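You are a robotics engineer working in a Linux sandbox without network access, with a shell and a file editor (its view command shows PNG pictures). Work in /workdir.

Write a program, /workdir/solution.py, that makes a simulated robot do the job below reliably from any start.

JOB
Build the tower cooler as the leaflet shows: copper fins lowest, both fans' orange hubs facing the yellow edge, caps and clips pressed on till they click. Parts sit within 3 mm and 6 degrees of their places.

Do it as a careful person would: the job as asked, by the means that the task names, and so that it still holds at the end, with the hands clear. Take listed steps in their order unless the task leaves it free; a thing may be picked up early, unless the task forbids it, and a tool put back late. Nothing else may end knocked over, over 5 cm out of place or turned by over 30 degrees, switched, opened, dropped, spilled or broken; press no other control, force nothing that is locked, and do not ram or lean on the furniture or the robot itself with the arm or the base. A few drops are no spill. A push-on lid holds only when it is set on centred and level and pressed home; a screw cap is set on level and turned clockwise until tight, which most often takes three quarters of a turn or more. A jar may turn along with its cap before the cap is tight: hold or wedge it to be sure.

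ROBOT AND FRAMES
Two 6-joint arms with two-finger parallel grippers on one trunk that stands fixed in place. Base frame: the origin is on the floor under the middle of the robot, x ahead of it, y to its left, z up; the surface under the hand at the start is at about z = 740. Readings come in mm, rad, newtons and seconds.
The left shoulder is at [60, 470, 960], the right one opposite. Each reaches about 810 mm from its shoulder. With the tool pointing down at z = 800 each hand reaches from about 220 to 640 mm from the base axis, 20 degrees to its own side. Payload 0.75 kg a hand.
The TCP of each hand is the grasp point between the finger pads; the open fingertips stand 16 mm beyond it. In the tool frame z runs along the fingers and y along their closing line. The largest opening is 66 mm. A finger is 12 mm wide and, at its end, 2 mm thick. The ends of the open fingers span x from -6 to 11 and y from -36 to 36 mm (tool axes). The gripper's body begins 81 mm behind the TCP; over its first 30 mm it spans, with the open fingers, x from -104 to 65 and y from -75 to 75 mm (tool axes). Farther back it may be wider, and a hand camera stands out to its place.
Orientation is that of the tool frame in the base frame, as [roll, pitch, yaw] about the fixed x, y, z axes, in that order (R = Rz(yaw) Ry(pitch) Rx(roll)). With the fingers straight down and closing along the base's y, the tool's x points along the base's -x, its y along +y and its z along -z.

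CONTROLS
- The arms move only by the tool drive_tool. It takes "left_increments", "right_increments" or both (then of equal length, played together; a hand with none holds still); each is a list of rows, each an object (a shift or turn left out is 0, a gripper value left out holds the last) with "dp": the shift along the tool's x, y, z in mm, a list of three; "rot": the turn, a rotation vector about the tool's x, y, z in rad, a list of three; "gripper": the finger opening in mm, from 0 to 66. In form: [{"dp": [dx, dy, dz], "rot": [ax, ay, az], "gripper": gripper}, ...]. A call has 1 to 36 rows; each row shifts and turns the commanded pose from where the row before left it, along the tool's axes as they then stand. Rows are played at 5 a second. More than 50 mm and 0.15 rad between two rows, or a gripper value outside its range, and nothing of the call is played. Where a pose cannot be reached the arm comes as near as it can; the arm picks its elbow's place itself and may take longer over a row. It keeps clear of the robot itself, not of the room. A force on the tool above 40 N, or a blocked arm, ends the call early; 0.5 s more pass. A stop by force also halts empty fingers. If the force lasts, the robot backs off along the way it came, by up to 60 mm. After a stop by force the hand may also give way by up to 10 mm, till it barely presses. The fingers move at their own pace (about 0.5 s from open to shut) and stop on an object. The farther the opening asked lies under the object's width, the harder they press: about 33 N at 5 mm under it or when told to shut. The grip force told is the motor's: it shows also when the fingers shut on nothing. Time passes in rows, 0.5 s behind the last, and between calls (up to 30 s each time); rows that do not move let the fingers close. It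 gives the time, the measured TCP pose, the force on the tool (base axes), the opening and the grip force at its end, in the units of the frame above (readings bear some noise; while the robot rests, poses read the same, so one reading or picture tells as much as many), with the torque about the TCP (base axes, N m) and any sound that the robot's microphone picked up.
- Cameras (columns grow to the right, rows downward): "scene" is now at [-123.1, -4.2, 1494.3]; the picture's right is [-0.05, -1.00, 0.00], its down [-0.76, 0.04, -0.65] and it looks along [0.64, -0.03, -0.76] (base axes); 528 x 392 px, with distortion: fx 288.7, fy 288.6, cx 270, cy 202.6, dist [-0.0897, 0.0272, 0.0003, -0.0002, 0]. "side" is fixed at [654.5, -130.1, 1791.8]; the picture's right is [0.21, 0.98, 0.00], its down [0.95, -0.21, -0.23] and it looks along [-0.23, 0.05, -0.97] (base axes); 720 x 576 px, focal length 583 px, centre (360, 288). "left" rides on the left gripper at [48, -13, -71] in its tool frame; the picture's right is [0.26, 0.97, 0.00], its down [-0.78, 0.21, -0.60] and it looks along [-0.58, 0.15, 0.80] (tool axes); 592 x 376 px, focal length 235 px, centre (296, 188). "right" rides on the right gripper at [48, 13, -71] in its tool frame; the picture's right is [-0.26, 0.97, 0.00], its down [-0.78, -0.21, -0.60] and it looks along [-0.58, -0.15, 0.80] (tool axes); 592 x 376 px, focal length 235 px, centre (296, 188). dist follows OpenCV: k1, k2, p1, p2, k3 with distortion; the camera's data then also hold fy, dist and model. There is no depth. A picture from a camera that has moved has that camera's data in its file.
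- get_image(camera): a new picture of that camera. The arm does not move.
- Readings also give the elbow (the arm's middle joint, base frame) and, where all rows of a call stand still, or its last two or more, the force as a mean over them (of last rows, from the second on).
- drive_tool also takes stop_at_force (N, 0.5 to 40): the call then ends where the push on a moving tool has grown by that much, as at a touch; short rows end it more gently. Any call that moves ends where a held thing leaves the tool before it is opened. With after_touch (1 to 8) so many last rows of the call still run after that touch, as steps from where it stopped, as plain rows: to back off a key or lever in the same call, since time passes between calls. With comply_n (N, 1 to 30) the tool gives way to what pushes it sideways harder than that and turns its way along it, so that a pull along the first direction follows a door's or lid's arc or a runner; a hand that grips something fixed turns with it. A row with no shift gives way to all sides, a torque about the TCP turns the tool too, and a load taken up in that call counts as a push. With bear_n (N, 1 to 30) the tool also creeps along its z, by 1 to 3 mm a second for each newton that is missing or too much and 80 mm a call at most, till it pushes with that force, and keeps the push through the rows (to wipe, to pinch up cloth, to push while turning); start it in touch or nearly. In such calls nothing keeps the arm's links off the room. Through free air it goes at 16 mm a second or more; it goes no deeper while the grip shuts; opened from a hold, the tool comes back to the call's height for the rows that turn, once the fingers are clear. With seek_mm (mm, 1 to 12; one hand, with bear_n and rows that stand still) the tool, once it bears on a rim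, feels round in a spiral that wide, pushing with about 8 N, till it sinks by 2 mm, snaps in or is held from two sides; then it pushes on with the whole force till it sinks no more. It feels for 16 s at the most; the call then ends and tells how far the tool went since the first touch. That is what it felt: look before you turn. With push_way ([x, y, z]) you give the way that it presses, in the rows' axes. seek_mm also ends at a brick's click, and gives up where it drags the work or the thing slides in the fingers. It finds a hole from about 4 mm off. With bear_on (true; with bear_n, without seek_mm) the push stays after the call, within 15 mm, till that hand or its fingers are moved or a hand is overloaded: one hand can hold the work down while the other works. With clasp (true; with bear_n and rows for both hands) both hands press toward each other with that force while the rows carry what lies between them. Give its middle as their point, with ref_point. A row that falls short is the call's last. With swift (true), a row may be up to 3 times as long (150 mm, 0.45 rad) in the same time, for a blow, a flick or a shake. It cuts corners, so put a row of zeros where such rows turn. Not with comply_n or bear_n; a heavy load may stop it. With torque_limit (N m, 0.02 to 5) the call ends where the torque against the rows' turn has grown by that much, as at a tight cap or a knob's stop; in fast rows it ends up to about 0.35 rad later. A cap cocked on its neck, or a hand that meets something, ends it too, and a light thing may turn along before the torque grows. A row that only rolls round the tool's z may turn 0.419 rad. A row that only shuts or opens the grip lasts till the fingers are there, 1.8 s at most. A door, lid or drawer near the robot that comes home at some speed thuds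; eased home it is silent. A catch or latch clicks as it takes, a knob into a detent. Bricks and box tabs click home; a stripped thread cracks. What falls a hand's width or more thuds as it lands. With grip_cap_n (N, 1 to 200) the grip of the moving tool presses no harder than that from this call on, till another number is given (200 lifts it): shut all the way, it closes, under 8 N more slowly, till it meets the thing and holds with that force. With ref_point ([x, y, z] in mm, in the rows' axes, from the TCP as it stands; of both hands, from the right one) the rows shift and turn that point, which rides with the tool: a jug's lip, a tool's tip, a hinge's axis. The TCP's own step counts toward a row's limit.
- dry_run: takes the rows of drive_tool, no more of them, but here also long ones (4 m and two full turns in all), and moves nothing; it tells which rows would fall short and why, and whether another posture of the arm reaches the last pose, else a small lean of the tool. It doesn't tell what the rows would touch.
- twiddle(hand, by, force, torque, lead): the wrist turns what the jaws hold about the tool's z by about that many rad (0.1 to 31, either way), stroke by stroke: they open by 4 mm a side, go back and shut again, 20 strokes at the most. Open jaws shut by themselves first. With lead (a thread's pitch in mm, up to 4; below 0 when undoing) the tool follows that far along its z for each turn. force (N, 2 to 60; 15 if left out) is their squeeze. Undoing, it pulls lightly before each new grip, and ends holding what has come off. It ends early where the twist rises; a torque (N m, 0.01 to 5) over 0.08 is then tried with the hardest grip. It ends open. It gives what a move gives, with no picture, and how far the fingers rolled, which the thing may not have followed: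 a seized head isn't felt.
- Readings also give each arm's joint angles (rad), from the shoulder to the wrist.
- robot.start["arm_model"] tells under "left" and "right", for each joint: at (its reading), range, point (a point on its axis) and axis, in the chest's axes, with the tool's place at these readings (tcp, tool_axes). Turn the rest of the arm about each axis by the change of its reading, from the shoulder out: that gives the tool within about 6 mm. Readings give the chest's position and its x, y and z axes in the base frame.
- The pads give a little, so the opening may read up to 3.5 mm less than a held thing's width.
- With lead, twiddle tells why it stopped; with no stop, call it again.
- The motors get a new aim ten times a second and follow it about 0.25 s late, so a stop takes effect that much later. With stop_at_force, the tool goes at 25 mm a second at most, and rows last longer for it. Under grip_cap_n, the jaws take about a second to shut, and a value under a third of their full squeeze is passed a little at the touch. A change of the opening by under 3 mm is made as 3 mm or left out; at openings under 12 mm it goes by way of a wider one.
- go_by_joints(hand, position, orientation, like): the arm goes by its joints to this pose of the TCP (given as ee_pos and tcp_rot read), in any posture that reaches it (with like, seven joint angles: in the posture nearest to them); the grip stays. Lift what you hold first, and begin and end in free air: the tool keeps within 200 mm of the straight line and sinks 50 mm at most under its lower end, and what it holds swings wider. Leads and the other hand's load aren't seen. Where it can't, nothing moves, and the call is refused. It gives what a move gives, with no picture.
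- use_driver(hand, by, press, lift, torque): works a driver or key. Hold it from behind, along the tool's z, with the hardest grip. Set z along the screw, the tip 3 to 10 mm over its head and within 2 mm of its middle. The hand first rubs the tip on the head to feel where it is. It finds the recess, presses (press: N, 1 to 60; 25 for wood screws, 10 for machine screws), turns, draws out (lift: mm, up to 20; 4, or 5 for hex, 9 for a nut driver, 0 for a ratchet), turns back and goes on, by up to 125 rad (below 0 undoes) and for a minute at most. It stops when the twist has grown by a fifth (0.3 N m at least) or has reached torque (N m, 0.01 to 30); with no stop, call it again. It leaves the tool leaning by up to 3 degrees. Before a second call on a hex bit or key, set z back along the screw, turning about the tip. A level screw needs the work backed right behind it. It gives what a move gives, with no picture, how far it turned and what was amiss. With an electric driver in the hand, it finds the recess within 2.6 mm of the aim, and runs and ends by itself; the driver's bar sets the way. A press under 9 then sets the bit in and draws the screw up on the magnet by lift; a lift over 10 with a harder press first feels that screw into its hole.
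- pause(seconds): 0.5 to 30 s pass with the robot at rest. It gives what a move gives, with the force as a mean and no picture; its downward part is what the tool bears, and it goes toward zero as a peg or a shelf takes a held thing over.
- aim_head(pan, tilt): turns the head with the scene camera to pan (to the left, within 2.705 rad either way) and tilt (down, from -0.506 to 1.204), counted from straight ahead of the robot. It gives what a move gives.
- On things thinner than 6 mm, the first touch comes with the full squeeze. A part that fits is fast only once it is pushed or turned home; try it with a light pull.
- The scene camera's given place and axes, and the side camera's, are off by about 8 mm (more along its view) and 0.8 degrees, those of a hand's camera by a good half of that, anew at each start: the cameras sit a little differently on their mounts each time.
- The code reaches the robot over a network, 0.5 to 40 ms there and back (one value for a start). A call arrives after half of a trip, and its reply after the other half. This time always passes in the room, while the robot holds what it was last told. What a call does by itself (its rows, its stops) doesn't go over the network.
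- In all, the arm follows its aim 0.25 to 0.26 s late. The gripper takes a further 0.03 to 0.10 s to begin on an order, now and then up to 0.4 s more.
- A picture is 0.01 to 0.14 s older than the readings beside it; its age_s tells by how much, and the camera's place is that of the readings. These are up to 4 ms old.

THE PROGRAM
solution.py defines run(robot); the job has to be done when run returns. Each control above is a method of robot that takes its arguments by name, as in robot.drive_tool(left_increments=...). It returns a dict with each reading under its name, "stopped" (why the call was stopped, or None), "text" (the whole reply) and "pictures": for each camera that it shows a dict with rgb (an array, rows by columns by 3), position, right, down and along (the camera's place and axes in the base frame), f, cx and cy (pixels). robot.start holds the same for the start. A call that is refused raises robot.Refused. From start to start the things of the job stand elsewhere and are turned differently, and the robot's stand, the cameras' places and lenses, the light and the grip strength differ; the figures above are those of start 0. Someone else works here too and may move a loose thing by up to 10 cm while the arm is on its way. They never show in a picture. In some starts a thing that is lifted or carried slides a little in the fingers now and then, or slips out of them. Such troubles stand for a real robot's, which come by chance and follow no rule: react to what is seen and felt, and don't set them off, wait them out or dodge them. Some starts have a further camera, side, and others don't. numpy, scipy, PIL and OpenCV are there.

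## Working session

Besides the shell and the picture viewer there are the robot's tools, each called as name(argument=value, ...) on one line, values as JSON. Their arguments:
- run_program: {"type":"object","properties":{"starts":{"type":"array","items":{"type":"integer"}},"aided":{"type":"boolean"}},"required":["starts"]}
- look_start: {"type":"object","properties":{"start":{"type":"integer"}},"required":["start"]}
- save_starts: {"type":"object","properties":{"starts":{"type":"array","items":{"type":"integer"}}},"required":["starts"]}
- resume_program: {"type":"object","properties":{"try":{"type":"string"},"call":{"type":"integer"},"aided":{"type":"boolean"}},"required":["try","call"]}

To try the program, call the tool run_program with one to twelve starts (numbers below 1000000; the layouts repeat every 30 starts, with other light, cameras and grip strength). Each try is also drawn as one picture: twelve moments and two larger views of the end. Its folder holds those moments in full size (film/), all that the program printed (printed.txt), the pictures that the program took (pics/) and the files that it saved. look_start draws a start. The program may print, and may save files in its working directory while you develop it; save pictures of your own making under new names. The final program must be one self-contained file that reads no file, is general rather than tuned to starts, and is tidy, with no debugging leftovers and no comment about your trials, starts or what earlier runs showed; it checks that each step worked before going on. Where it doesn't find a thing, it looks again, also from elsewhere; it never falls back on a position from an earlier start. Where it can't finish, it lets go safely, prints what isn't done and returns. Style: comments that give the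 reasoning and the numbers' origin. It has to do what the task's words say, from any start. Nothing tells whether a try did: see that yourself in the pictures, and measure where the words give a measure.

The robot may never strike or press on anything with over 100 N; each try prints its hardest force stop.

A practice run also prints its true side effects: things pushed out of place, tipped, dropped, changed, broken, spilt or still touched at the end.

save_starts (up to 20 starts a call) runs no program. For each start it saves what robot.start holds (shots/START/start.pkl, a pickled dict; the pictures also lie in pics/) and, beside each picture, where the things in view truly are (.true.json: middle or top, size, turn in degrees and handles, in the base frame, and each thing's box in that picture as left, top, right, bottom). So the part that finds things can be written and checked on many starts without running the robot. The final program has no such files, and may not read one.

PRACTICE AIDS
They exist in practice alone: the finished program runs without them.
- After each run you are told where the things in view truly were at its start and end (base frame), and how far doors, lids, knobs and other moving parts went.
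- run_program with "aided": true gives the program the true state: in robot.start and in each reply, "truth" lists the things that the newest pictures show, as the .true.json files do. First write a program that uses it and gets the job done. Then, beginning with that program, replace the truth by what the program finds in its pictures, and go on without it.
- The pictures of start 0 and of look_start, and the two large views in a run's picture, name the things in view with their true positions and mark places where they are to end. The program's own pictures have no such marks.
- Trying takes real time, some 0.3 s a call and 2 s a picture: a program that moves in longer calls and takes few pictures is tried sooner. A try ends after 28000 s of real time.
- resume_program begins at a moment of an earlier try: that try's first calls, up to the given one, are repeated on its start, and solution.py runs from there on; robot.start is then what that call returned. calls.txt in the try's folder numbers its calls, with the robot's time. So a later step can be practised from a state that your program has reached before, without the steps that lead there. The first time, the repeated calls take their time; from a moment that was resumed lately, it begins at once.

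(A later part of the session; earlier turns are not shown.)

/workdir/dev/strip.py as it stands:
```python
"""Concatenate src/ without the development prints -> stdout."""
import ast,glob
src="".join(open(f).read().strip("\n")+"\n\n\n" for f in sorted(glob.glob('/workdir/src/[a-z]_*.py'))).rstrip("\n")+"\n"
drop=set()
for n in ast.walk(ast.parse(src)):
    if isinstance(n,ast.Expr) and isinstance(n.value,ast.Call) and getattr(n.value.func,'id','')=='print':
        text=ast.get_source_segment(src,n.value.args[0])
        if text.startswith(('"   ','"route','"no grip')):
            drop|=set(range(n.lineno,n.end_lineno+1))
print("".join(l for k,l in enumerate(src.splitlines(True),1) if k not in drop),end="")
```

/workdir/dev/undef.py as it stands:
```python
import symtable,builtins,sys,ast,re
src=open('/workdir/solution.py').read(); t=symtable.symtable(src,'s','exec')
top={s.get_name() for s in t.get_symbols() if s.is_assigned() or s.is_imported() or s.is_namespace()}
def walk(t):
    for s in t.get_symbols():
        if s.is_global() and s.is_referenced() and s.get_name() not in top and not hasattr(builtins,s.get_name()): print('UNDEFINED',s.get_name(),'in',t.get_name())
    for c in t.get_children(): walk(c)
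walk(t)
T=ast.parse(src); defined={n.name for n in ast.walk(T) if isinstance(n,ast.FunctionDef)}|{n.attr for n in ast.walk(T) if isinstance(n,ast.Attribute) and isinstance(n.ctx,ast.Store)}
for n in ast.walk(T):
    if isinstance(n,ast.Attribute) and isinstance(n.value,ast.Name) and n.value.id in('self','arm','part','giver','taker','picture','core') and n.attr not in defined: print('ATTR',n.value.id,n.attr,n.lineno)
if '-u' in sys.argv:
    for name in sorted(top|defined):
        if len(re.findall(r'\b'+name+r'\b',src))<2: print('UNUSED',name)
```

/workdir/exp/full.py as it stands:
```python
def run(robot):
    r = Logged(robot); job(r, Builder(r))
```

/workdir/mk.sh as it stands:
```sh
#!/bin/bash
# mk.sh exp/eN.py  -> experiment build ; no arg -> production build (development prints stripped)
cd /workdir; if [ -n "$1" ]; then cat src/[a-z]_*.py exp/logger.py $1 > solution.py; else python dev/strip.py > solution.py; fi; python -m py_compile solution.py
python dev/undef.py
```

run_program(starts=[300,301,302,303,304,305,306,307,308,309,310,311])

```text
start 300: the program ran to its end; ended at 916 s after 637 calls; force stops 0; side effects: none; picture: runs/071_start300/film.png
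truly, at the start (base frame, mm): cooler core middle [403.0, -77.0, 796.0], turned -84.0 degrees; fan cradle middle [518.0, -254.0, 751.0], turned -66.0 degrees; copper fin pack middle [432.0, 110.0, 759.0], turned -79.0 degrees; copper fin pack middle [485.0, 231.0, 759.0], turned -79.0 degrees; aluminium fin pack middle [338.0, 202.0, 759.0], turned -79.0 degrees; aluminium fin pack middle [506.0, 125.0, 759.0], turned -79.0 degrees; aluminium fin pack middle [359.0, 96.0, 759.0], turned -79.0 degrees; aluminium fin pack middle [411.0, 216.0, 759.0], turned -79.0 degrees; top cover middle [566.0, -87.0, 744.0], turned 158.0 degrees; cooler fan middle [311.0, -354.0, 780.0], turned -81.0 degrees; cooler fan middle [697.0, -383.0, 780.0], turned -149.0 degrees; pipe cap middle [460.0, -477.0, 754.0], turned -30.0 degrees; pipe cap middle [699.0, -233.0, 746.0], turned 47.0 degrees; pipe cap middle [387.0, -494.0, 746.0], turned -125.0 degrees; pipe cap middle [360.0, -434.0, 746.0], turned -169.0 degrees; fan clip middle [461.0, -392.0, 754.0], turned 172.0 degrees
truly, at the end (base frame, mm): cooler core middle [378.0, -36.0, 796.0], turned -80.0 degrees; fan cradle middle [378.0, -36.0, 779.0], turned -80.0 degrees; copper fin pack middle [378.0, -37.0, 788.0], turned -80.0 degrees; copper fin pack middle [378.0, -37.0, 797.0], turned -80.0 degrees; aluminium fin pack middle [378.0, -36.0, 822.0], turned -80.0 degrees; aluminium fin pack middle [378.0, -36.0, 814.0], turned -80.0 degrees; aluminium fin pack middle [378.0, -37.0, 805.0], turned -80.0 degrees; aluminium fin pack middle [378.0, -36.0, 830.0], turned -80.0 degrees; top cover middle [378.0, -36.0, 839.0], turned -80.0 degrees; cooler fan middle [343.0, -42.0, 817.0], turned -80.0 degrees; cooler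 fan middle [412.0, -29.0, 817.0], turned -80.0 degrees; pipe cap middle [363.0, -21.0, 850.0], turned 28.0 degrees; pipe cap middle [393.0, -51.0, 850.0], turned 29.0 degrees; pipe cap middle [369.0, -55.0, 850.0], turned -70.0 degrees; pipe cap middle [387.0, -17.0, 850.0], turned -130.0 degrees; fan clip middle [372.0, -3.0, 856.0], turned -80.0 degrees
Once more, as the core is not where it was.
The cooler is built.

start 301: the program ran to its end; ended at 1388 s after 919 calls; force stops 0; side effects: none; picture: runs/071_start301/film.png
truly, at the start (base frame, mm): cooler core middle [597.0, -41.0, 796.0], turned 175.0 degrees; fan cradle middle [335.0, -31.0, 751.0], turned 8.0 degrees; copper fin pack middle [442.0, 138.0, 759.0], turned -76.0 degrees; copper fin pack middle [489.0, 261.0, 759.0], turned -76.0 degrees; aluminium fin pack middle [343.0, 225.0, 759.0], turned -76.0 degrees; aluminium fin pack middle [515.0, 156.0, 759.0], turned -76.0 degrees; aluminium fin pack middle [369.0, 120.0, 759.0], turned -76.0 degrees; aluminium fin pack middle [416.0, 243.0, 759.0], turned -76.0 degrees; top cover middle [463.0, 16.0, 744.0], turned 15.0 degrees; cooler fan middle [469.0, -147.0, 780.0], turned -164.0 degrees; cooler fan middle [338.0, -442.0, 780.0], turned -17.0 degrees; pipe cap middle [590.0, -176.0, 746.0], turned -111.0 degrees; pipe cap middle [558.0, -265.0, 746.0], turned 145.0 degrees; pipe cap middle [497.0, -221.0, 746.0], turned -50.0 degrees; pipe cap middle [660.0, -212.0, 746.0], turned 79.0 degrees; fan clip middle [313.0, -286.0, 754.0], turned 38.0 degrees
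truly, at the end (base frame, mm): cooler core middle [340.0, -21.0, 796.0], turned -164.0 degrees; fan cradle middle [340.0, -22.0, 779.0], turned 16.0 degrees; copper fin pack middle [341.0, -21.0, 788.0], turned 16.0 degrees; copper fin pack middle [340.0, -21.0, 797.0], turned 16.0 degrees; aluminium fin pack middle [340.0, -21.0, 814.0], turned 16.0 degrees; aluminium fin pack middle [340.0, -21.0, 822.0], turned 16.0 degrees; aluminium fin pack middle [340.0, -21.0, 805.0], turned 16.0 degrees; aluminium fin pack middle [340.0, -21.0, 830.0], turned 16.0 degrees; top cover middle [341.0, -21.0, 839.0], turned 16.0 degrees; cooler fan middle [331.0, 12.0, 817.0], turned -164.0 degrees; cooler fan middle [349.0, -55.0, 817.0], turned -164.0 degrees; pipe cap middle [360.0, -28.0, 850.0], turned -80.0 degrees; pipe cap middle [321.0, -14.0, 850.0], turned -173.0 degrees; pipe cap middle [354.0, -5.0, 850.0], turned -21.0 degrees; pipe cap middle [327.0, -37.0, 850.0], turned 121.0 degrees; fan clip middle [308.0, -30.0, 856.0], turned -164.0 degrees
The cooler is built.

start 302: the program ran to its end; ended at 1129 s after 773 calls; force stops 0; side effects: none; picture: runs/071_start302/film.png
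truly, at the start (base frame, mm): cooler core middle [501.0, 58.0, 796.0], turned 112.0 degrees; fan cradle middle [476.0, -90.0, 751.0], turned -92.0 degrees; copper fin pack middle [491.0, 247.0, 759.0], turned -83.0 degrees; copper fin pack middle [552.0, 363.0, 759.0], turned -83.0 degrees; aluminium fin pack middle [403.0, 345.0, 759.0], turned -83.0 degrees; aluminium fin pack middle [565.0, 256.0, 759.0], turned -83.0 degrees; aluminium fin pack middle [416.0, 238.0, 759.0], turned -83.0 degrees; aluminium fin pack middle [478.0, 354.0, 759.0], turned -83.0 degrees; top cover middle [671.0, -101.0, 744.0], turned 107.0 degrees; cooler fan middle [551.0, -282.0, 780.0], turned 92.0 degrees; cooler fan middle [327.0, -76.0, 780.0], turned 156.0 degrees; pipe cap middle [279.0, 77.0, 746.0], turned -111.0 degrees; pipe cap middle [335.0, -256.0, 746.0], turned 106.0 degrees; pipe cap middle [345.0, -206.0, 746.0], turned 73.0 degrees; pipe cap middle [614.0, -88.0, 746.0], turned 170.0 degrees; fan clip middle [681.0, -242.0, 746.0], turned -162.0 degrees
truly, at the end (base frame, mm): cooler core middle [356.0, -13.0, 796.0], turned 169.0 degrees; fan cradle middle [355.0, -13.0, 779.0], turned 169.0 degrees; copper fin pack middle [355.0, -13.0, 788.0], turned -11.0 degrees; copper fin pack middle [356.0, -14.0, 797.0], turned -11.0 degrees; aluminium fin pack middle [356.0, -13.0, 822.0], turned -11.0 degrees; aluminium fin pack middle [356.0, -14.0, 814.0], turned -11.0 degrees; aluminium fin pack middle [356.0, -14.0, 805.0], turned -11.0 degrees; aluminium fin pack middle [356.0, -14.0, 830.0], turned -11.0 degrees; top cover middle [356.0, -14.0, 839.0], turned -11.0 degrees; cooler fan middle [349.0, -48.0, 817.0], turned 169.0 degrees; cooler fan middle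 [362.0, 21.0, 817.0], turned 169.0 degrees; pipe cap middle [370.0, -28.0, 850.0], turned -169.0 degrees; pipe cap middle [341.0, 2.0, 850.0], turned 138.0 degrees; pipe cap middle [375.0, -5.0, 850.0], turned 87.0 degrees; pipe cap middle [337.0, -22.0, 850.0], turned -167.0 degrees; fan clip middle [322.0, -7.0, 856.0], turned -11.0 degrees
Once more, as the clip is not where it was.
Once more, as the left arm stopped in row 6 (left hand): the held thing left the tool.
The cooler is built.

start 303: the program ran to its end; ended at 1222 s after 805 calls; force stops 0; side effects: none; picture: runs/071_start303/film.png
truly, at the start (base frame, mm): cooler core middle [586.0, 35.0, 796.0], turned 95.0 degrees; fan cradle middle [440.0, -36.0, 751.0], turned 67.0 degrees; copper fin pack middle [464.0, 210.0, 759.0], turned -81.0 degrees; copper fin pack middle [522.0, 328.0, 759.0], turned -81.0 degrees; aluminium fin pack middle [374.0, 305.0, 759.0], turned -81.0 degrees; aluminium fin pack middle [538.0, 221.0, 759.0], turned -81.0 degrees; aluminium fin pack middle [390.0, 198.0, 759.0], turned -81.0 degrees; aluminium fin pack middle [448.0, 316.0, 759.0], turned -81.0 degrees; top cover middle [577.0, -125.0, 744.0], turned -114.0 degrees; cooler fan middle [347.0, -157.0, 780.0], turned -87.0 degrees; cooler fan middle [570.0, -364.0, 780.0], turned -15.0 degrees; pipe cap middle [514.0, -148.0, 746.0], turned -174.0 degrees; pipe cap middle [640.0, -230.0, 746.0], turned 138.0 degrees; pipe cap middle [564.0, -120.0, 754.0], turned 49.0 degrees; pipe cap middle [643.0, -275.0, 746.0], turned 112.0 degrees; fan clip middle [559.0, -263.0, 746.0], turned -12.0 degrees
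truly, at the end (base frame, mm): cooler core middle [348.0, 11.0, 796.0], turned 109.0 degrees; fan cradle middle [349.0, 11.0, 779.0], turned 109.0 degrees; copper fin pack middle [349.0, 11.0, 788.0], turned -71.0 degrees; copper fin pack middle [349.0, 11.0, 797.0], turned -71.0 degrees; aluminium fin pack middle [349.0, 11.0, 814.0], turned -71.0 degrees; aluminium fin pack middle [349.0, 11.0, 822.0], turned -71.0 degrees; aluminium fin pack middle [349.0, 11.0, 805.0], turned -71.0 degrees; aluminium fin pack middle [349.0, 11.0, 830.0], turned -71.0 degrees; top cover middle [349.0, 11.0, 839.0], turned -71.0 degrees; cooler fan middle [316.0, 0.0, 817.0], turned 109.0 degrees; cooler fan middle [382.0, 22.0, 817.0], turned 108.0 degrees; pipe cap middle [354.0, 31.0, 850.0], turned -136.0 degrees; pipe cap middle [332.0, 23.0, 850.0], turned 170.0 degrees; pipe cap middle [365.0, -2.0, 850.0], turned 80.0 degrees; pipe cap middle [342.0, -9.0, 850.0], turned 161.0 degrees; fan clip middle [338.0, 43.0, 856.0], turned 109.0 degrees
Once more, as the core is not where it was.
The cooler is built.

start 304: the program ran to its end; ended at 1104 s after 735 calls; force stops 0; side effects: none; picture: runs/071_start304/film.png
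truly, at the start (base frame, mm): cooler core middle [495.0, 22.0, 796.0], turned -87.0 degrees; fan cradle middle [338.0, -137.0, 751.0], turned -112.0 degrees; copper fin pack middle [390.0, 202.0, 759.0], turned -119.0 degrees; copper fin pack middle [507.0, 261.0, 759.0], turned -119.0 degrees; aluminium fin pack middle [376.0, 333.0, 759.0], turned -119.0 degrees; aluminium fin pack middle [456.0, 166.0, 759.0], turned -119.0 degrees; aluminium fin pack middle [324.0, 238.0, 759.0], turned -119.0 degrees; aluminium fin pack middle [442.0, 297.0, 759.0], turned -119.0 degrees; top cover middle [504.0, -113.0, 744.0], turned -67.0 degrees; cooler fan middle [649.0, -337.0, 780.0], turned -100.0 degrees; cooler fan middle [593.0, -251.0, 780.0], turned -174.0 degrees; pipe cap middle [652.0, -176.0, 746.0], turned 163.0 degrees; pipe cap middle [524.0, -331.0, 746.0], turned 13.0 degrees; pipe cap middle [589.0, -162.0, 746.0], turned -89.0 degrees; pipe cap middle [379.0, -7.0, 746.0], turned -31.0 degrees; fan clip middle [467.0, -199.0, 746.0], turned -93.0 degrees
truly, at the end (base frame, mm): cooler core middle [331.0, 7.0, 796.0], turned -89.0 degrees; fan cradle middle [331.0, 7.0, 779.0], turned -88.0 degrees; copper fin pack middle [331.0, 7.0, 788.0], turned -89.0 degrees; copper fin pack middle [331.0, 7.0, 797.0], turned 91.0 degrees; aluminium fin pack middle [331.0, 7.0, 822.0], turned 91.0 degrees; aluminium fin pack middle [331.0, 7.0, 814.0], turned -89.0 degrees; aluminium fin pack middle [331.0, 7.0, 805.0], turned -89.0 degrees; aluminium fin pack middle [331.0, 7.0, 830.0], turned 91.0 degrees; top cover middle [331.0, 7.0, 839.0], turned 91.0 degrees; cooler fan middle [366.0, 8.0, 817.0], turned -89.0 degrees; cooler fan middle [296.0,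 6.0, 817.0], turned -89.0 degrees; pipe cap middle [344.0, -10.0, 850.0], turned -149.0 degrees; pipe cap middle [319.0, 24.0, 850.0], turned 61.0 degrees; pipe cap middle [343.0, 24.0, 850.0], turned -56.0 degrees; pipe cap middle [320.0, -10.0, 850.0], turned -58.0 degrees; fan clip middle [331.0, 41.0, 856.0], turned -89.0 degrees
Once more, as the right arm stopped in row 7 (right hand): the held thing left the tool.
Once more, as the left arm stopped in row 16 (left hand): the held thing left the tool.
The cooler is built.

start 305: the program ran to its end; ended at 935 s after 640 calls; force stops 0; side effects: none; picture: runs/071_start305/film.png
truly, at the start (base frame, mm): cooler core middle [383.0, 85.0, 796.0], turned -90.0 degrees; fan cradle middle [318.0, -66.0, 751.0], turned -96.0 degrees; copper fin pack middle [508.0, 258.0, 759.0], turned -84.0 degrees; copper fin pack middle [572.0, 373.0, 759.0], turned -84.0 degrees; aluminium fin pack middle [422.0, 358.0, 759.0], turned -84.0 degrees; aluminium fin pack middle [582.0, 266.0, 759.0], turned -84.0 degrees; aluminium fin pack middle [433.0, 250.0, 759.0], turned -84.0 degrees; aluminium fin pack middle [497.0, 365.0, 759.0], turned -84.0 degrees; top cover middle [272.0, -222.0, 744.0], turned -114.0 degrees; cooler fan middle [522.0, -267.0, 780.0], turned -87.0 degrees; cooler fan middle [536.0, -180.0, 780.0], turned 165.0 degrees; pipe cap middle [603.0, -40.0, 746.0], turned -95.0 degrees; pipe cap middle [438.0, -17.0, 746.0], turned -9.0 degrees; pipe cap middle [561.0, 52.0, 746.0], turned 78.0 degrees; pipe cap middle [437.0, -49.0, 746.0], turned -7.0 degrees; fan clip middle [298.0, -185.0, 752.0], turned 68.0 degrees
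truly, at the end (base frame, mm): cooler core middle [332.0, 16.0, 796.0], turned -95.0 degrees; fan cradle middle [332.0, 15.0, 779.0], turned -95.0 degrees; copper fin pack middle [331.0, 15.0, 788.0], turned -95.0 degrees; copper fin pack middle [332.0, 16.0, 797.0], turned -95.0 degrees; aluminium fin pack middle [332.0, 16.0, 822.0], turned -95.0 degrees; aluminium fin pack middle [332.0, 15.0, 814.0], turned -95.0 degrees; aluminium fin pack middle [332.0, 15.0, 805.0], turned -95.0 degrees; aluminium fin pack middle [332.0, 16.0, 830.0], turned -95.0 degrees; top cover middle [332.0, 16.0, 839.0], turned -96.0 degrees; cooler fan middle [367.0, 12.0, 817.0], turned -95.0 degrees; cooler fan middle [297.0, 18.0, 817.0], turned -95.0 degrees; pipe cap middle [342.0, -2.0, 850.0], turned 4.0 degrees; pipe cap middle [318.0, 0.0, 850.0], turned 0.0 degrees; pipe cap middle [345.0, 32.0, 850.0], turned 73.0 degrees; pipe cap middle [321.0, 34.0, 850.0], turned 18.0 degrees; fan clip middle [335.0, 50.0, 856.0], turned -95.0 degrees
The cooler is built.

start 306: the program ran to its end; ended at 967 s after 661 calls; force stops 0; side effects: none; picture: runs/071_start306/film.png
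truly, at the start (base frame, mm): cooler core middle [439.0, 14.0, 796.0], turned 80.0 degrees; fan cradle middle [419.0, -142.0, 751.0], turned -96.0 degrees; copper fin pack middle [545.0, 190.0, 759.0], turned -73.0 degrees; copper fin pack middle [585.0, 315.0, 759.0], turned -73.0 degrees; aluminium fin pack middle [441.0, 271.0, 759.0], turned -73.0 degrees; aluminium fin pack middle [616.0, 212.0, 759.0], turned -73.0 degrees; aluminium fin pack middle [473.0, 168.0, 759.0], turned -73.0 degrees; aluminium fin pack middle [513.0, 293.0, 759.0], turned -73.0 degrees; top cover middle [594.0, 48.0, 744.0], turned -30.0 degrees; cooler fan middle [554.0, -203.0, 780.0], turned -101.0 degrees; cooler fan middle [650.0, -189.0, 780.0], turned 124.0 degrees; pipe cap middle [302.0, -39.0, 746.0], turned -46.0 degrees; pipe cap middle [634.0, -103.0, 746.0], turned 31.0 degrees; pipe cap middle [341.0, 51.0, 746.0], turned -31.0 degrees; pipe cap middle [697.0, -268.0, 746.0], turned 132.0 degrees; fan clip middle [349.0, -356.0, 746.0], turned 70.0 degrees
truly, at the end (base frame, mm): cooler core middle [350.0, 10.0, 796.0], turned 81.0 degrees; fan cradle middle [350.0, 9.0, 779.0], turned -99.0 degrees; copper fin pack middle [350.0, 9.0, 788.0], turned -99.0 degrees; copper fin pack middle [350.0, 10.0, 797.0], turned -99.0 degrees; aluminium fin pack middle [350.0, 10.0, 814.0], turned -100.0 degrees; aluminium fin pack middle [350.0, 10.0, 830.0], turned -99.0 degrees; aluminium fin pack middle [350.0, 9.0, 805.0], turned -99.0 degrees; aluminium fin pack middle [350.0, 9.0, 822.0], turned -99.0 degrees; top cover middle [350.0, 10.0, 839.0], turned -99.0 degrees; cooler fan middle [385.0, 4.0, 817.0], turned 81.0 degrees; cooler fan middle [315.0, 15.0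, 817.0], turned 81.0 degrees; pipe cap middle [365.0, 25.0, 850.0], turned 19.0 degrees; pipe cap middle [341.0, 29.0, 850.0], turned 51.0 degrees; pipe cap middle [360.0, -9.0, 850.0], turned -66.0 degrees; pipe cap middle [336.0, -5.0, 850.0], turned -178.0 degrees; fan clip middle [356.0, 43.0, 856.0], turned -99.0 degrees
Once more, as the cap is not where it was.
The cooler is built.

start 307: the program ran to its end; ended at 213 s after 116 calls; force stops 0; side effects: none; picture: runs/071_start307/film.png
truly, at the start (base frame, mm): cooler core middle [494.0, -109.0, 796.0], turned -91.0 degrees; fan cradle middle [314.0, 47.0, 751.0], turned 180.0 degrees; copper fin pack middle [527.0, 93.0, 759.0], turned -76.0 degrees; copper fin pack middle [574.0, 216.0, 759.0], turned -76.0 degrees; aluminium fin pack middle [428.0, 180.0, 759.0], turned -76.0 degrees; aluminium fin pack middle [600.0, 111.0, 759.0], turned -76.0 degrees; aluminium fin pack middle [455.0, 75.0, 759.0], turned -76.0 degrees; aluminium fin pack middle [501.0, 198.0, 759.0], turned -76.0 degrees; top cover middle [657.0, -224.0, 744.0], turned 43.0 degrees; cooler fan middle [731.0, -374.0, 780.0], turned 166.0 degrees; cooler fan middle [645.0, -412.0, 780.0], turned -85.0 degrees; pipe cap middle [373.0, -137.0, 746.0], turned 79.0 degrees; pipe cap middle [490.0, -202.0, 746.0], turned -6.0 degrees; pipe cap middle [581.0, -322.0, 746.0], turned -14.0 degrees; pipe cap middle [422.0, -297.0, 754.0], turned -78.0 degrees; fan clip middle [648.0, -95.0, 746.0], turned -152.0 degrees
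truly, at the end (base frame, mm): cooler core middle [543.0, -85.0, 796.0], turned -94.0 degrees; fan cradle middle [547.0, -412.0, 751.0], turned 180.0 degrees; copper fin pack middle [527.0, 93.0, 759.0], turned -76.0 degrees; copper fin pack middle [574.0, 216.0, 759.0], turned -76.0 degrees; aluminium fin pack middle [428.0, 180.0, 759.0], turned -76.0 degrees; aluminium fin pack middle [600.0, 111.0, 759.0], turned -76.0 degrees; aluminium fin pack middle [455.0, 75.0, 759.0], turned -76.0 degrees; aluminium fin pack middle [501.0, 198.0, 759.0], turned -76.0 degrees; top cover middle [657.0, -224.0, 744.0], turned 43.0 degrees; cooler fan middle [731.0, -374.0, 780.0], turned 166.0 degrees; cooler fan middle [645.0, -412.0, 780.0], turned -85.0 degrees; pipe cap middle [379.0, -220.0, 746.0], turned 27.0 degrees; pipe cap middle [490.0, -202.0, 746.0], turned -6.0 degrees; pipe cap middle [581.0, -322.0, 746.0], turned -14.0 degrees; pipe cap middle [422.0, -297.0, 754.0], turned -78.0 degrees; fan clip middle [648.0, -95.0, 746.0], turned -152.0 degrees
Once more, as the core is not where it was.
Once more, as the clip cannot be lifted out of the way.
Once more, as the clip cannot be lifted out of the way.
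Once more, as the clip cannot be lifted out of the way.
Once more, as the clip cannot be lifted out of the way.
Once more, as the clip cannot be lifted out of the way.
Once more, as the clip cannot be lifted out of the way.
Once more, as the clip cannot be lifted out of the way.
Once more, as the clip cannot be lifted out of the way.
Once more, as the clip cannot be lifted out of the way.
Once more, as the clip cannot be lifted out of the way.
Once more, as the clip cannot be lifted out of the way.
Once more, as the clip cannot be lifted out of the way.
Once more, as the clip cannot be lifted out of the way.
Once more, as the clip cannot be lifted out of the way.
Once more, as the clip cannot be lifted out of the way.
Once more, as the clip cannot be lifted out of the way.
Once more, as the clip cannot be lifted out of the way.
Once more, as the clip cannot be lifted out of the way.
Once more, as the clip cannot be lifted out of the way.
Once more, as the clip cannot be lifted out of the way.
Once more, as the clip cannot be lifted out of the way.
Once more, as the clip cannot be lifted out of the way.
Once more, as the clip cannot be lifted out of the way.
Once more, as the clip cannot be lifted out of the way.
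Once more, as the clip cannot be lifted out of the way.
Once more, as the clip cannot be lifted out of the way.
Once more, as the clip cannot be lifted out of the way.
Once more, as the clip cannot be lifted out of the way.
Once more, as the clip cannot be lifted out of the way.
Stopped, as the cradle could not be put on.
Not put on: cradle, copper, copper, aluminium, aluminium, aluminium, aluminium, cover, cap, cap, cap, cap, fan, fan, clip, clip.

start 308: the program ran to its end; ended at 1318 s after 901 calls; force stops 0; side effects: none; picture: runs/071_start308/film.png
truly, at the start (base frame, mm): cooler core middle [499.0, -94.0, 796.0], turned -165.0 degrees; fan cradle middle [407.0, -229.0, 751.0], turned -94.0 degrees; copper fin pack middle [448.0, 112.0, 759.0], turned -68.0 degrees; copper fin pack middle [478.0, 240.0, 759.0], turned -68.0 degrees; aluminium fin pack middle [339.0, 184.0, 759.0], turned -68.0 degrees; aluminium fin pack middle [518.0, 140.0, 759.0], turned -68.0 degrees; aluminium fin pack middle [379.0, 84.0, 759.0], turned -68.0 degrees; aluminium fin pack middle [408.0, 212.0, 759.0], turned -68.0 degrees; top cover middle [261.0, -344.0, 744.0], turned -7.0 degrees; cooler fan middle [522.0, -231.0, 780.0], turned 152.0 degrees; cooler fan middle [531.0, -347.0, 780.0], turned -67.0 degrees; pipe cap middle [453.0, -480.0, 746.0], turned -171.0 degrees; pipe cap middle [645.0, -362.0, 746.0], turned 119.0 degrees; pipe cap middle [360.0, -74.0, 746.0], turned -41.0 degrees; pipe cap middle [570.0, -415.0, 746.0], turned 88.0 degrees; fan clip middle [381.0, -302.0, 750.0], turned 90.0 degrees
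truly, at the end (base frame, mm): cooler core middle [312.0, -20.0, 796.0], turned 168.0 degrees; fan cradle middle [311.0, -21.0, 779.0], turned 168.0 degrees; copper fin pack middle [312.0, -20.0, 788.0], turned -12.0 degrees; copper fin pack middle [311.0, -20.0, 797.0], turned -12.0 degrees; aluminium fin pack middle [312.0, -20.0, 814.0], turned -12.0 degrees; aluminium fin pack middle [311.0, -20.0, 830.0], turned -12.0 degrees; aluminium fin pack middle [311.0, -20.0, 805.0], turned -12.0 degrees; aluminium fin pack middle [311.0, -20.0, 822.0], turned -12.0 degrees; top cover middle [311.0, -20.0, 839.0], turned -12.0 degrees; cooler fan middle [318.0, 14.0, 817.0], turned 168.0 degrees; cooler fan middle [303.0, -55.0, 817.0], turned 168.0 degrees; pipe cap middle [297.0, -5.0, 850.0], turned -103.0 degrees; pipe cap middle [292.0, -28.0, 850.0], turned 168.0 degrees; pipe cap middle [331.0, -12.0, 850.0], turned -8.0 degrees; pipe cap middle [326.0, -35.0, 850.0], turned 175.0 degrees; fan clip middle [278.0, -13.0, 856.0], turned 168.0 degrees
Once more, as the right arm stopped in row 8 (right hand): the held thing left the tool.
Once more, as the right arm stopped in row 5 (right hand): the held thing left the tool.
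The cooler is built.

start 309: the program ran to its end; ended at 1070 s after 725 calls; force stops 0; side effects: none; picture: runs/071_start309/film.png
truly, at the start (base frame, mm): cooler core middle [500.0, -85.0, 796.0], turned -90.0 degrees; fan cradle middle [491.0, -239.0, 751.0], turned -80.0 degrees; copper fin pack middle [511.0, 110.0, 759.0], turned -88.0 degrees; copper fin pack middle [582.0, 221.0, 759.0], turned -88.0 degrees; aluminium fin pack middle [433.0, 216.0, 759.0], turned -88.0 degrees; aluminium fin pack middle [586.0, 113.0, 759.0], turned -88.0 degrees; aluminium fin pack middle [436.0, 108.0, 759.0], turned -88.0 degrees; aluminium fin pack middle [508.0, 218.0, 759.0], turned -88.0 degrees; top cover middle [624.0, -63.0, 744.0], turned 154.0 degrees; cooler fan middle [312.0, -463.0, 780.0], turned -164.0 degrees; cooler fan middle [650.0, -480.0, 780.0], turned 24.0 degrees; pipe cap middle [374.0, -245.0, 746.0], turned -12.0 degrees; pipe cap middle [629.0, -202.0, 746.0], turned -164.0 degrees; pipe cap middle [460.0, 12.0, 746.0], turned 133.0 degrees; pipe cap middle [300.0, -240.0, 746.0], turned -120.0 degrees; fan clip middle [536.0, -363.0, 746.0], turned -176.0 degrees
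truly, at the end (base frame, mm): cooler core middle [330.0, -3.0, 796.0], turned -92.0 degrees; fan cradle middle [329.0, -3.0, 779.0], turned -92.0 degrees; copper fin pack middle [330.0, -3.0, 788.0], turned -92.0 degrees; copper fin pack middle [329.0, -3.0, 797.0], turned -92.0 degrees; aluminium fin pack middle [329.0, -3.0, 814.0], turned -92.0 degrees; aluminium fin pack middle [329.0, -3.0, 830.0], turned -92.0 degrees; aluminium fin pack middle [329.0, -3.0, 805.0], turned -92.0 degrees; aluminium fin pack middle [329.0, -3.0, 822.0], turned -92.0 degrees; top cover middle [329.0, -2.0, 839.0], turned -92.0 degrees; cooler fan middle [294.0, -2.0, 817.0], turned -92.0 degrees; cooler fan middle [364.0, -5.0, 817.0], turned -92.0 degrees; pipe cap middle [317.0, -19.0, 850.0], turned 19.0 degrees; pipe cap middle [341.0, -20.0, 850.0], turned -134.0 degrees; pipe cap middle [342.0, 14.0, 850.0], turned 119.0 degrees; pipe cap middle [318.0, 15.0, 850.0], turned -104.0 degrees; fan clip middle [331.0, 31.0, 856.0], turned -92.0 degrees
The cooler is built.

start 310: the program ran to its end; ended at 1012 s after 682 calls; force stops 0; side effects: none; picture: runs/071_start310/film.png
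truly, at the start (base frame, mm): cooler core middle [519.0, -58.0, 796.0], turned -88.0 degrees; fan cradle middle [353.0, -227.0, 751.0], turned 174.0 degrees; copper fin pack middle [487.0, 116.0, 759.0], turned -80.0 degrees; copper fin pack middle [542.0, 236.0, 759.0], turned -80.0 degrees; aluminium fin pack middle [394.0, 209.0, 759.0], turned -80.0 degrees; aluminium fin pack middle [561.0, 130.0, 759.0], turned -80.0 degrees; aluminium fin pack middle [413.0, 103.0, 759.0], turned -80.0 degrees; aluminium fin pack middle [468.0, 222.0, 759.0], turned -80.0 degrees; top cover middle [395.0, -105.0, 744.0], turned 91.0 degrees; cooler fan middle [435.0, -242.0, 780.0], turned -96.0 degrees; cooler fan middle [631.0, -291.0, 780.0], turned -156.0 degrees; pipe cap middle [616.0, -184.0, 746.0], turned 84.0 degrees; pipe cap middle [320.0, -467.0, 746.0], turned -133.0 degrees; pipe cap middle [667.0, -451.0, 746.0], turned -18.0 degrees; pipe cap middle [659.0, -204.0, 746.0], turned 167.0 degrees; fan clip middle [314.0, -104.0, 746.0], turned 29.0 degrees
truly, at the end (base frame, mm): cooler core middle [340.0, -25.0, 796.0], turned -85.0 degrees; fan cradle middle [339.0, -25.0, 779.0], turned -84.0 degrees; copper fin pack middle [340.0, -25.0, 788.0], turned -85.0 degrees; copper fin pack middle [340.0, -25.0, 797.0], turned -84.0 degrees; aluminium fin pack middle [340.0, -25.0, 814.0], turned -85.0 degrees; aluminium fin pack middle [340.0, -25.0, 830.0], turned -85.0 degrees; aluminium fin pack middle [339.0, -25.0, 805.0], turned -85.0 degrees; aluminium fin pack middle [340.0, -25.0, 822.0], turned -85.0 degrees; top cover middle [340.0, -25.0, 839.0], turned 95.0 degrees; cooler fan middle [304.0, -29.0, 817.0], turned -84.0 degrees; cooler fan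 middle [375.0, -22.0, 817.0], turned -85.0 degrees; pipe cap middle [350.0, -7.0, 850.0], turned 116.0 degrees; pipe cap middle [326.0, -9.0, 850.0], turned -71.0 degrees; pipe cap middle [329.0, -43.0, 850.0], turned 46.0 degrees; pipe cap middle [353.0, -41.0, 850.0], turned -159.0 degrees; fan clip middle [336.0, 9.0, 856.0], turned -85.0 degrees
Once more, as the core is not where it was.
The cooler is built.

start 311: the program ran to its end; ended at 978 s after 693 calls; force stops 0; side effects: none; picture: runs/071_start311/film.png
truly, at the start (base frame, mm): cooler core middle [449.0, 31.0, 796.0], turned -95.0 degrees; fan cradle middle [457.0, -115.0, 751.0], turned -111.0 degrees; copper fin pack middle [421.0, 203.0, 759.0], turned -109.0 degrees; copper fin pack middle [527.0, 281.0, 759.0], turned -109.0 degrees; aluminium fin pack middle [385.0, 330.0, 759.0], turned -109.0 degrees; aluminium fin pack middle [491.0, 179.0, 759.0], turned -109.0 degrees; aluminium fin pack middle [350.0, 227.0, 759.0], turned -109.0 degrees; aluminium fin pack middle [456.0, 305.0, 759.0], turned -109.0 degrees; top cover middle [597.0, -112.0, 744.0], turned -105.0 degrees; cooler fan middle [688.0, -329.0, 780.0], turned -150.0 degrees; cooler fan middle [629.0, 37.0, 780.0], turned -68.0 degrees; pipe cap middle [578.0, -5.0, 746.0], turned -7.0 degrees; pipe cap middle [601.0, -108.0, 754.0], turned -85.0 degrees; pipe cap middle [374.0, -227.0, 746.0], turned 174.0 degrees; pipe cap middle [296.0, -101.0, 746.0], turned -150.0 degrees; fan clip middle [383.0, -374.0, 746.0], turned 88.0 degrees
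truly, at the end (base frame, mm): cooler core middle [327.0, 4.0, 796.0], turned -96.0 degrees; fan cradle middle [327.0, 3.0, 779.0], turned -96.0 degrees; copper fin pack middle [327.0, 3.0, 788.0], turned -96.0 degrees; copper fin pack middle [327.0, 4.0, 797.0], turned -96.0 degrees; aluminium fin pack middle [327.0, 3.0, 822.0], turned -96.0 degrees; aluminium fin pack middle [327.0, 3.0, 814.0], turned -96.0 degrees; aluminium fin pack middle [327.0, 3.0, 805.0], turned -96.0 degrees; aluminium fin pack middle [327.0, 4.0, 830.0], turned -96.0 degrees; top cover middle [327.0, 4.0, 839.0], turned -96.0 degrees; cooler fan middle [292.0, 7.0, 817.0], turned -96.0 degrees; cooler fan middle [362.0, 0.0, 817.0], turned -95.0 degrees; pipe cap middle [337.0, -15.0, 850.0], turned 20.0 degrees; pipe cap middle [317.0, 22.0, 850.0], turned -58.0 degrees; pipe cap middle [313.0, -12.0, 850.0], turned -162.0 degrees; pipe cap middle [341.0, 19.0, 850.0], turned -140.0 degrees; fan clip middle [324.0, -30.0, 856.0], turned 84.0 degrees
The cooler is built.
```

View /workdir/runs/071_start307/film.png

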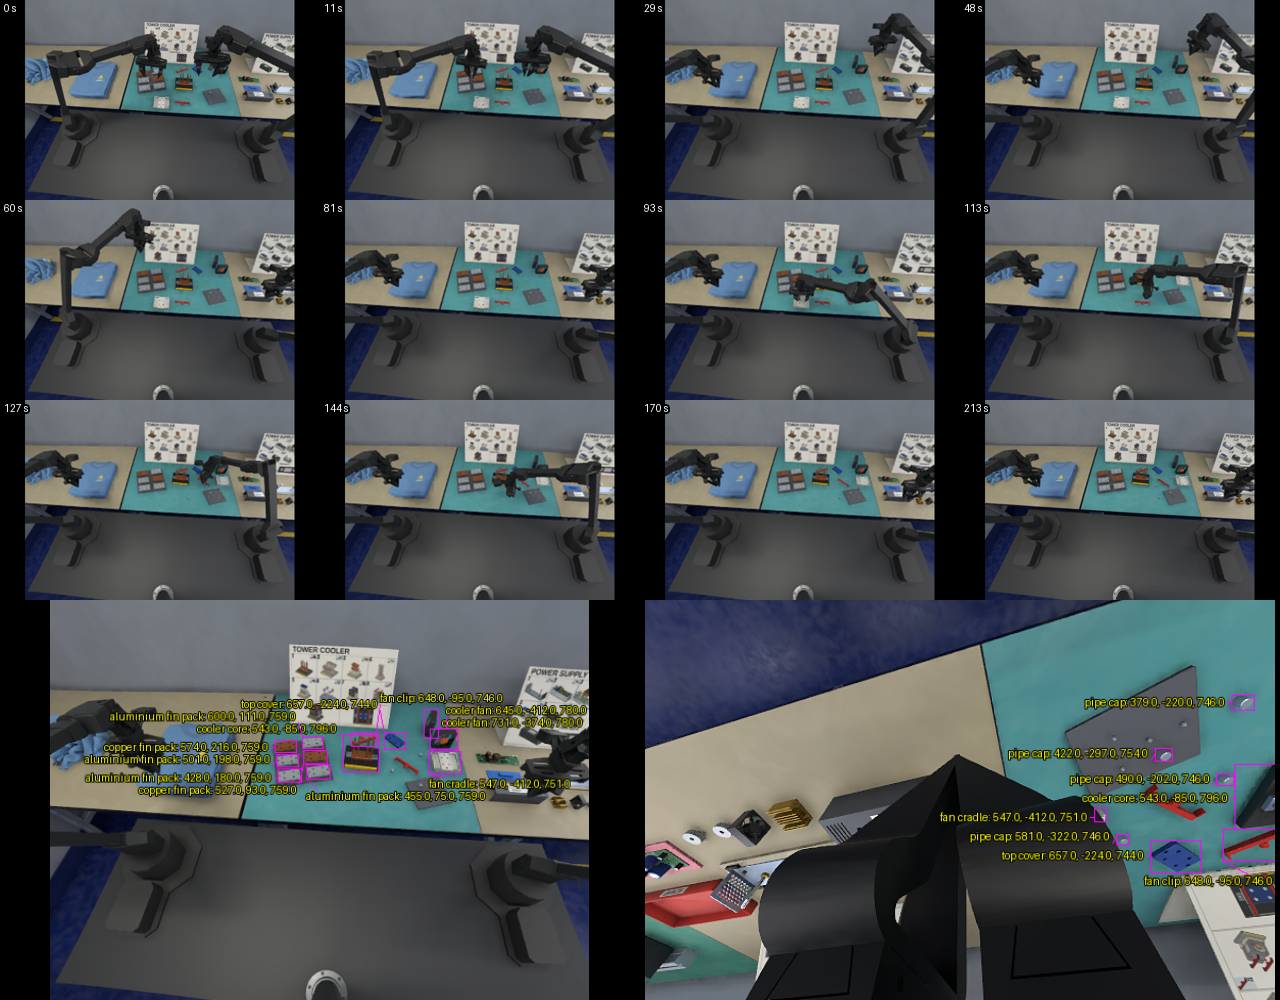

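```bash
cd /workdir && cp solution.py prod_v2.py && ./mk.sh exp/full.py
```

```text
(no output)
```

run_program(starts=[307], aided=true)

```text
start 307: the program ran to its end; ended at 1002 s after 701 calls; force stops 0; side effects: none; picture: runs/072_start307/film.png
truly, at the start (base frame, mm): cooler core middle [494.0, -109.0, 796.0], turned -91.0 degrees; fan cradle middle [314.0, 47.0, 751.0], turned 180.0 degrees; copper fin pack middle [527.0, 93.0, 759.0], turned -76.0 degrees; copper fin pack middle [574.0, 216.0, 759.0], turned -76.0 degrees; aluminium fin pack middle [428.0, 180.0, 759.0], turned -76.0 degrees; aluminium fin pack middle [600.0, 111.0, 759.0], turned -76.0 degrees; aluminium fin pack middle [455.0, 75.0, 759.0], turned -76.0 degrees; aluminium fin pack middle [501.0, 198.0, 759.0], turned -76.0 degrees; top cover middle [657.0, -224.0, 744.0], turned 43.0 degrees; cooler fan middle [731.0, -374.0, 780.0], turned 166.0 degrees; cooler fan middle [645.0, -412.0, 780.0], turned -85.0 degrees; pipe cap middle [373.0, -137.0, 746.0], turned 79.0 degrees; pipe cap middle [490.0, -202.0, 746.0], turned -6.0 degrees; pipe cap middle [581.0, -322.0, 746.0], turned -14.0 degrees; pipe cap middle [422.0, -297.0, 754.0], turned -78.0 degrees; fan clip middle [648.0, -95.0, 746.0], turned -152.0 degrees
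truly, at the end (base frame, mm): cooler core middle [338.0, -6.0, 796.0], turned -93.0 degrees; fan cradle middle [338.0, -6.0, 779.0], turned -93.0 degrees; copper fin pack middle [338.0, -6.0, 797.0], turned -93.0 degrees; copper fin pack middle [338.0, -7.0, 788.0], turned -93.0 degrees; aluminium fin pack middle [338.0, -6.0, 814.0], turned -93.0 degrees; aluminium fin pack middle [338.0, -6.0, 830.0], turned -93.0 degrees; aluminium fin pack middle [338.0, -6.0, 805.0], turned -93.0 degrees; aluminium fin pack middle [338.0, -6.0, 822.0], turned -93.0 degrees; top cover middle [338.0, -6.0, 839.0], turned 87.0 degrees; cooler fan middle [373.0, -7.0, 817.0], turned -93.0 degrees; cooler fan middle [303.0, -4.0, 817.0], turned -93.0 degrees; pipe cap middle [351.0, 10.0, 850.0], turned 47.0 degrees; pipe cap middle [325.0, -22.0, 850.0], turned 21.0 degrees; pipe cap middle [327.0, 12.0, 850.0], turned 28.0 degrees; pipe cap middle [349.0, -24.0, 850.0], turned -48.0 degrees; fan clip middle [336.0, -40.0, 856.0], turned -93.0 degrees
647 Once more, as the clip is not where it was.
701 built 16 cpu 74
```

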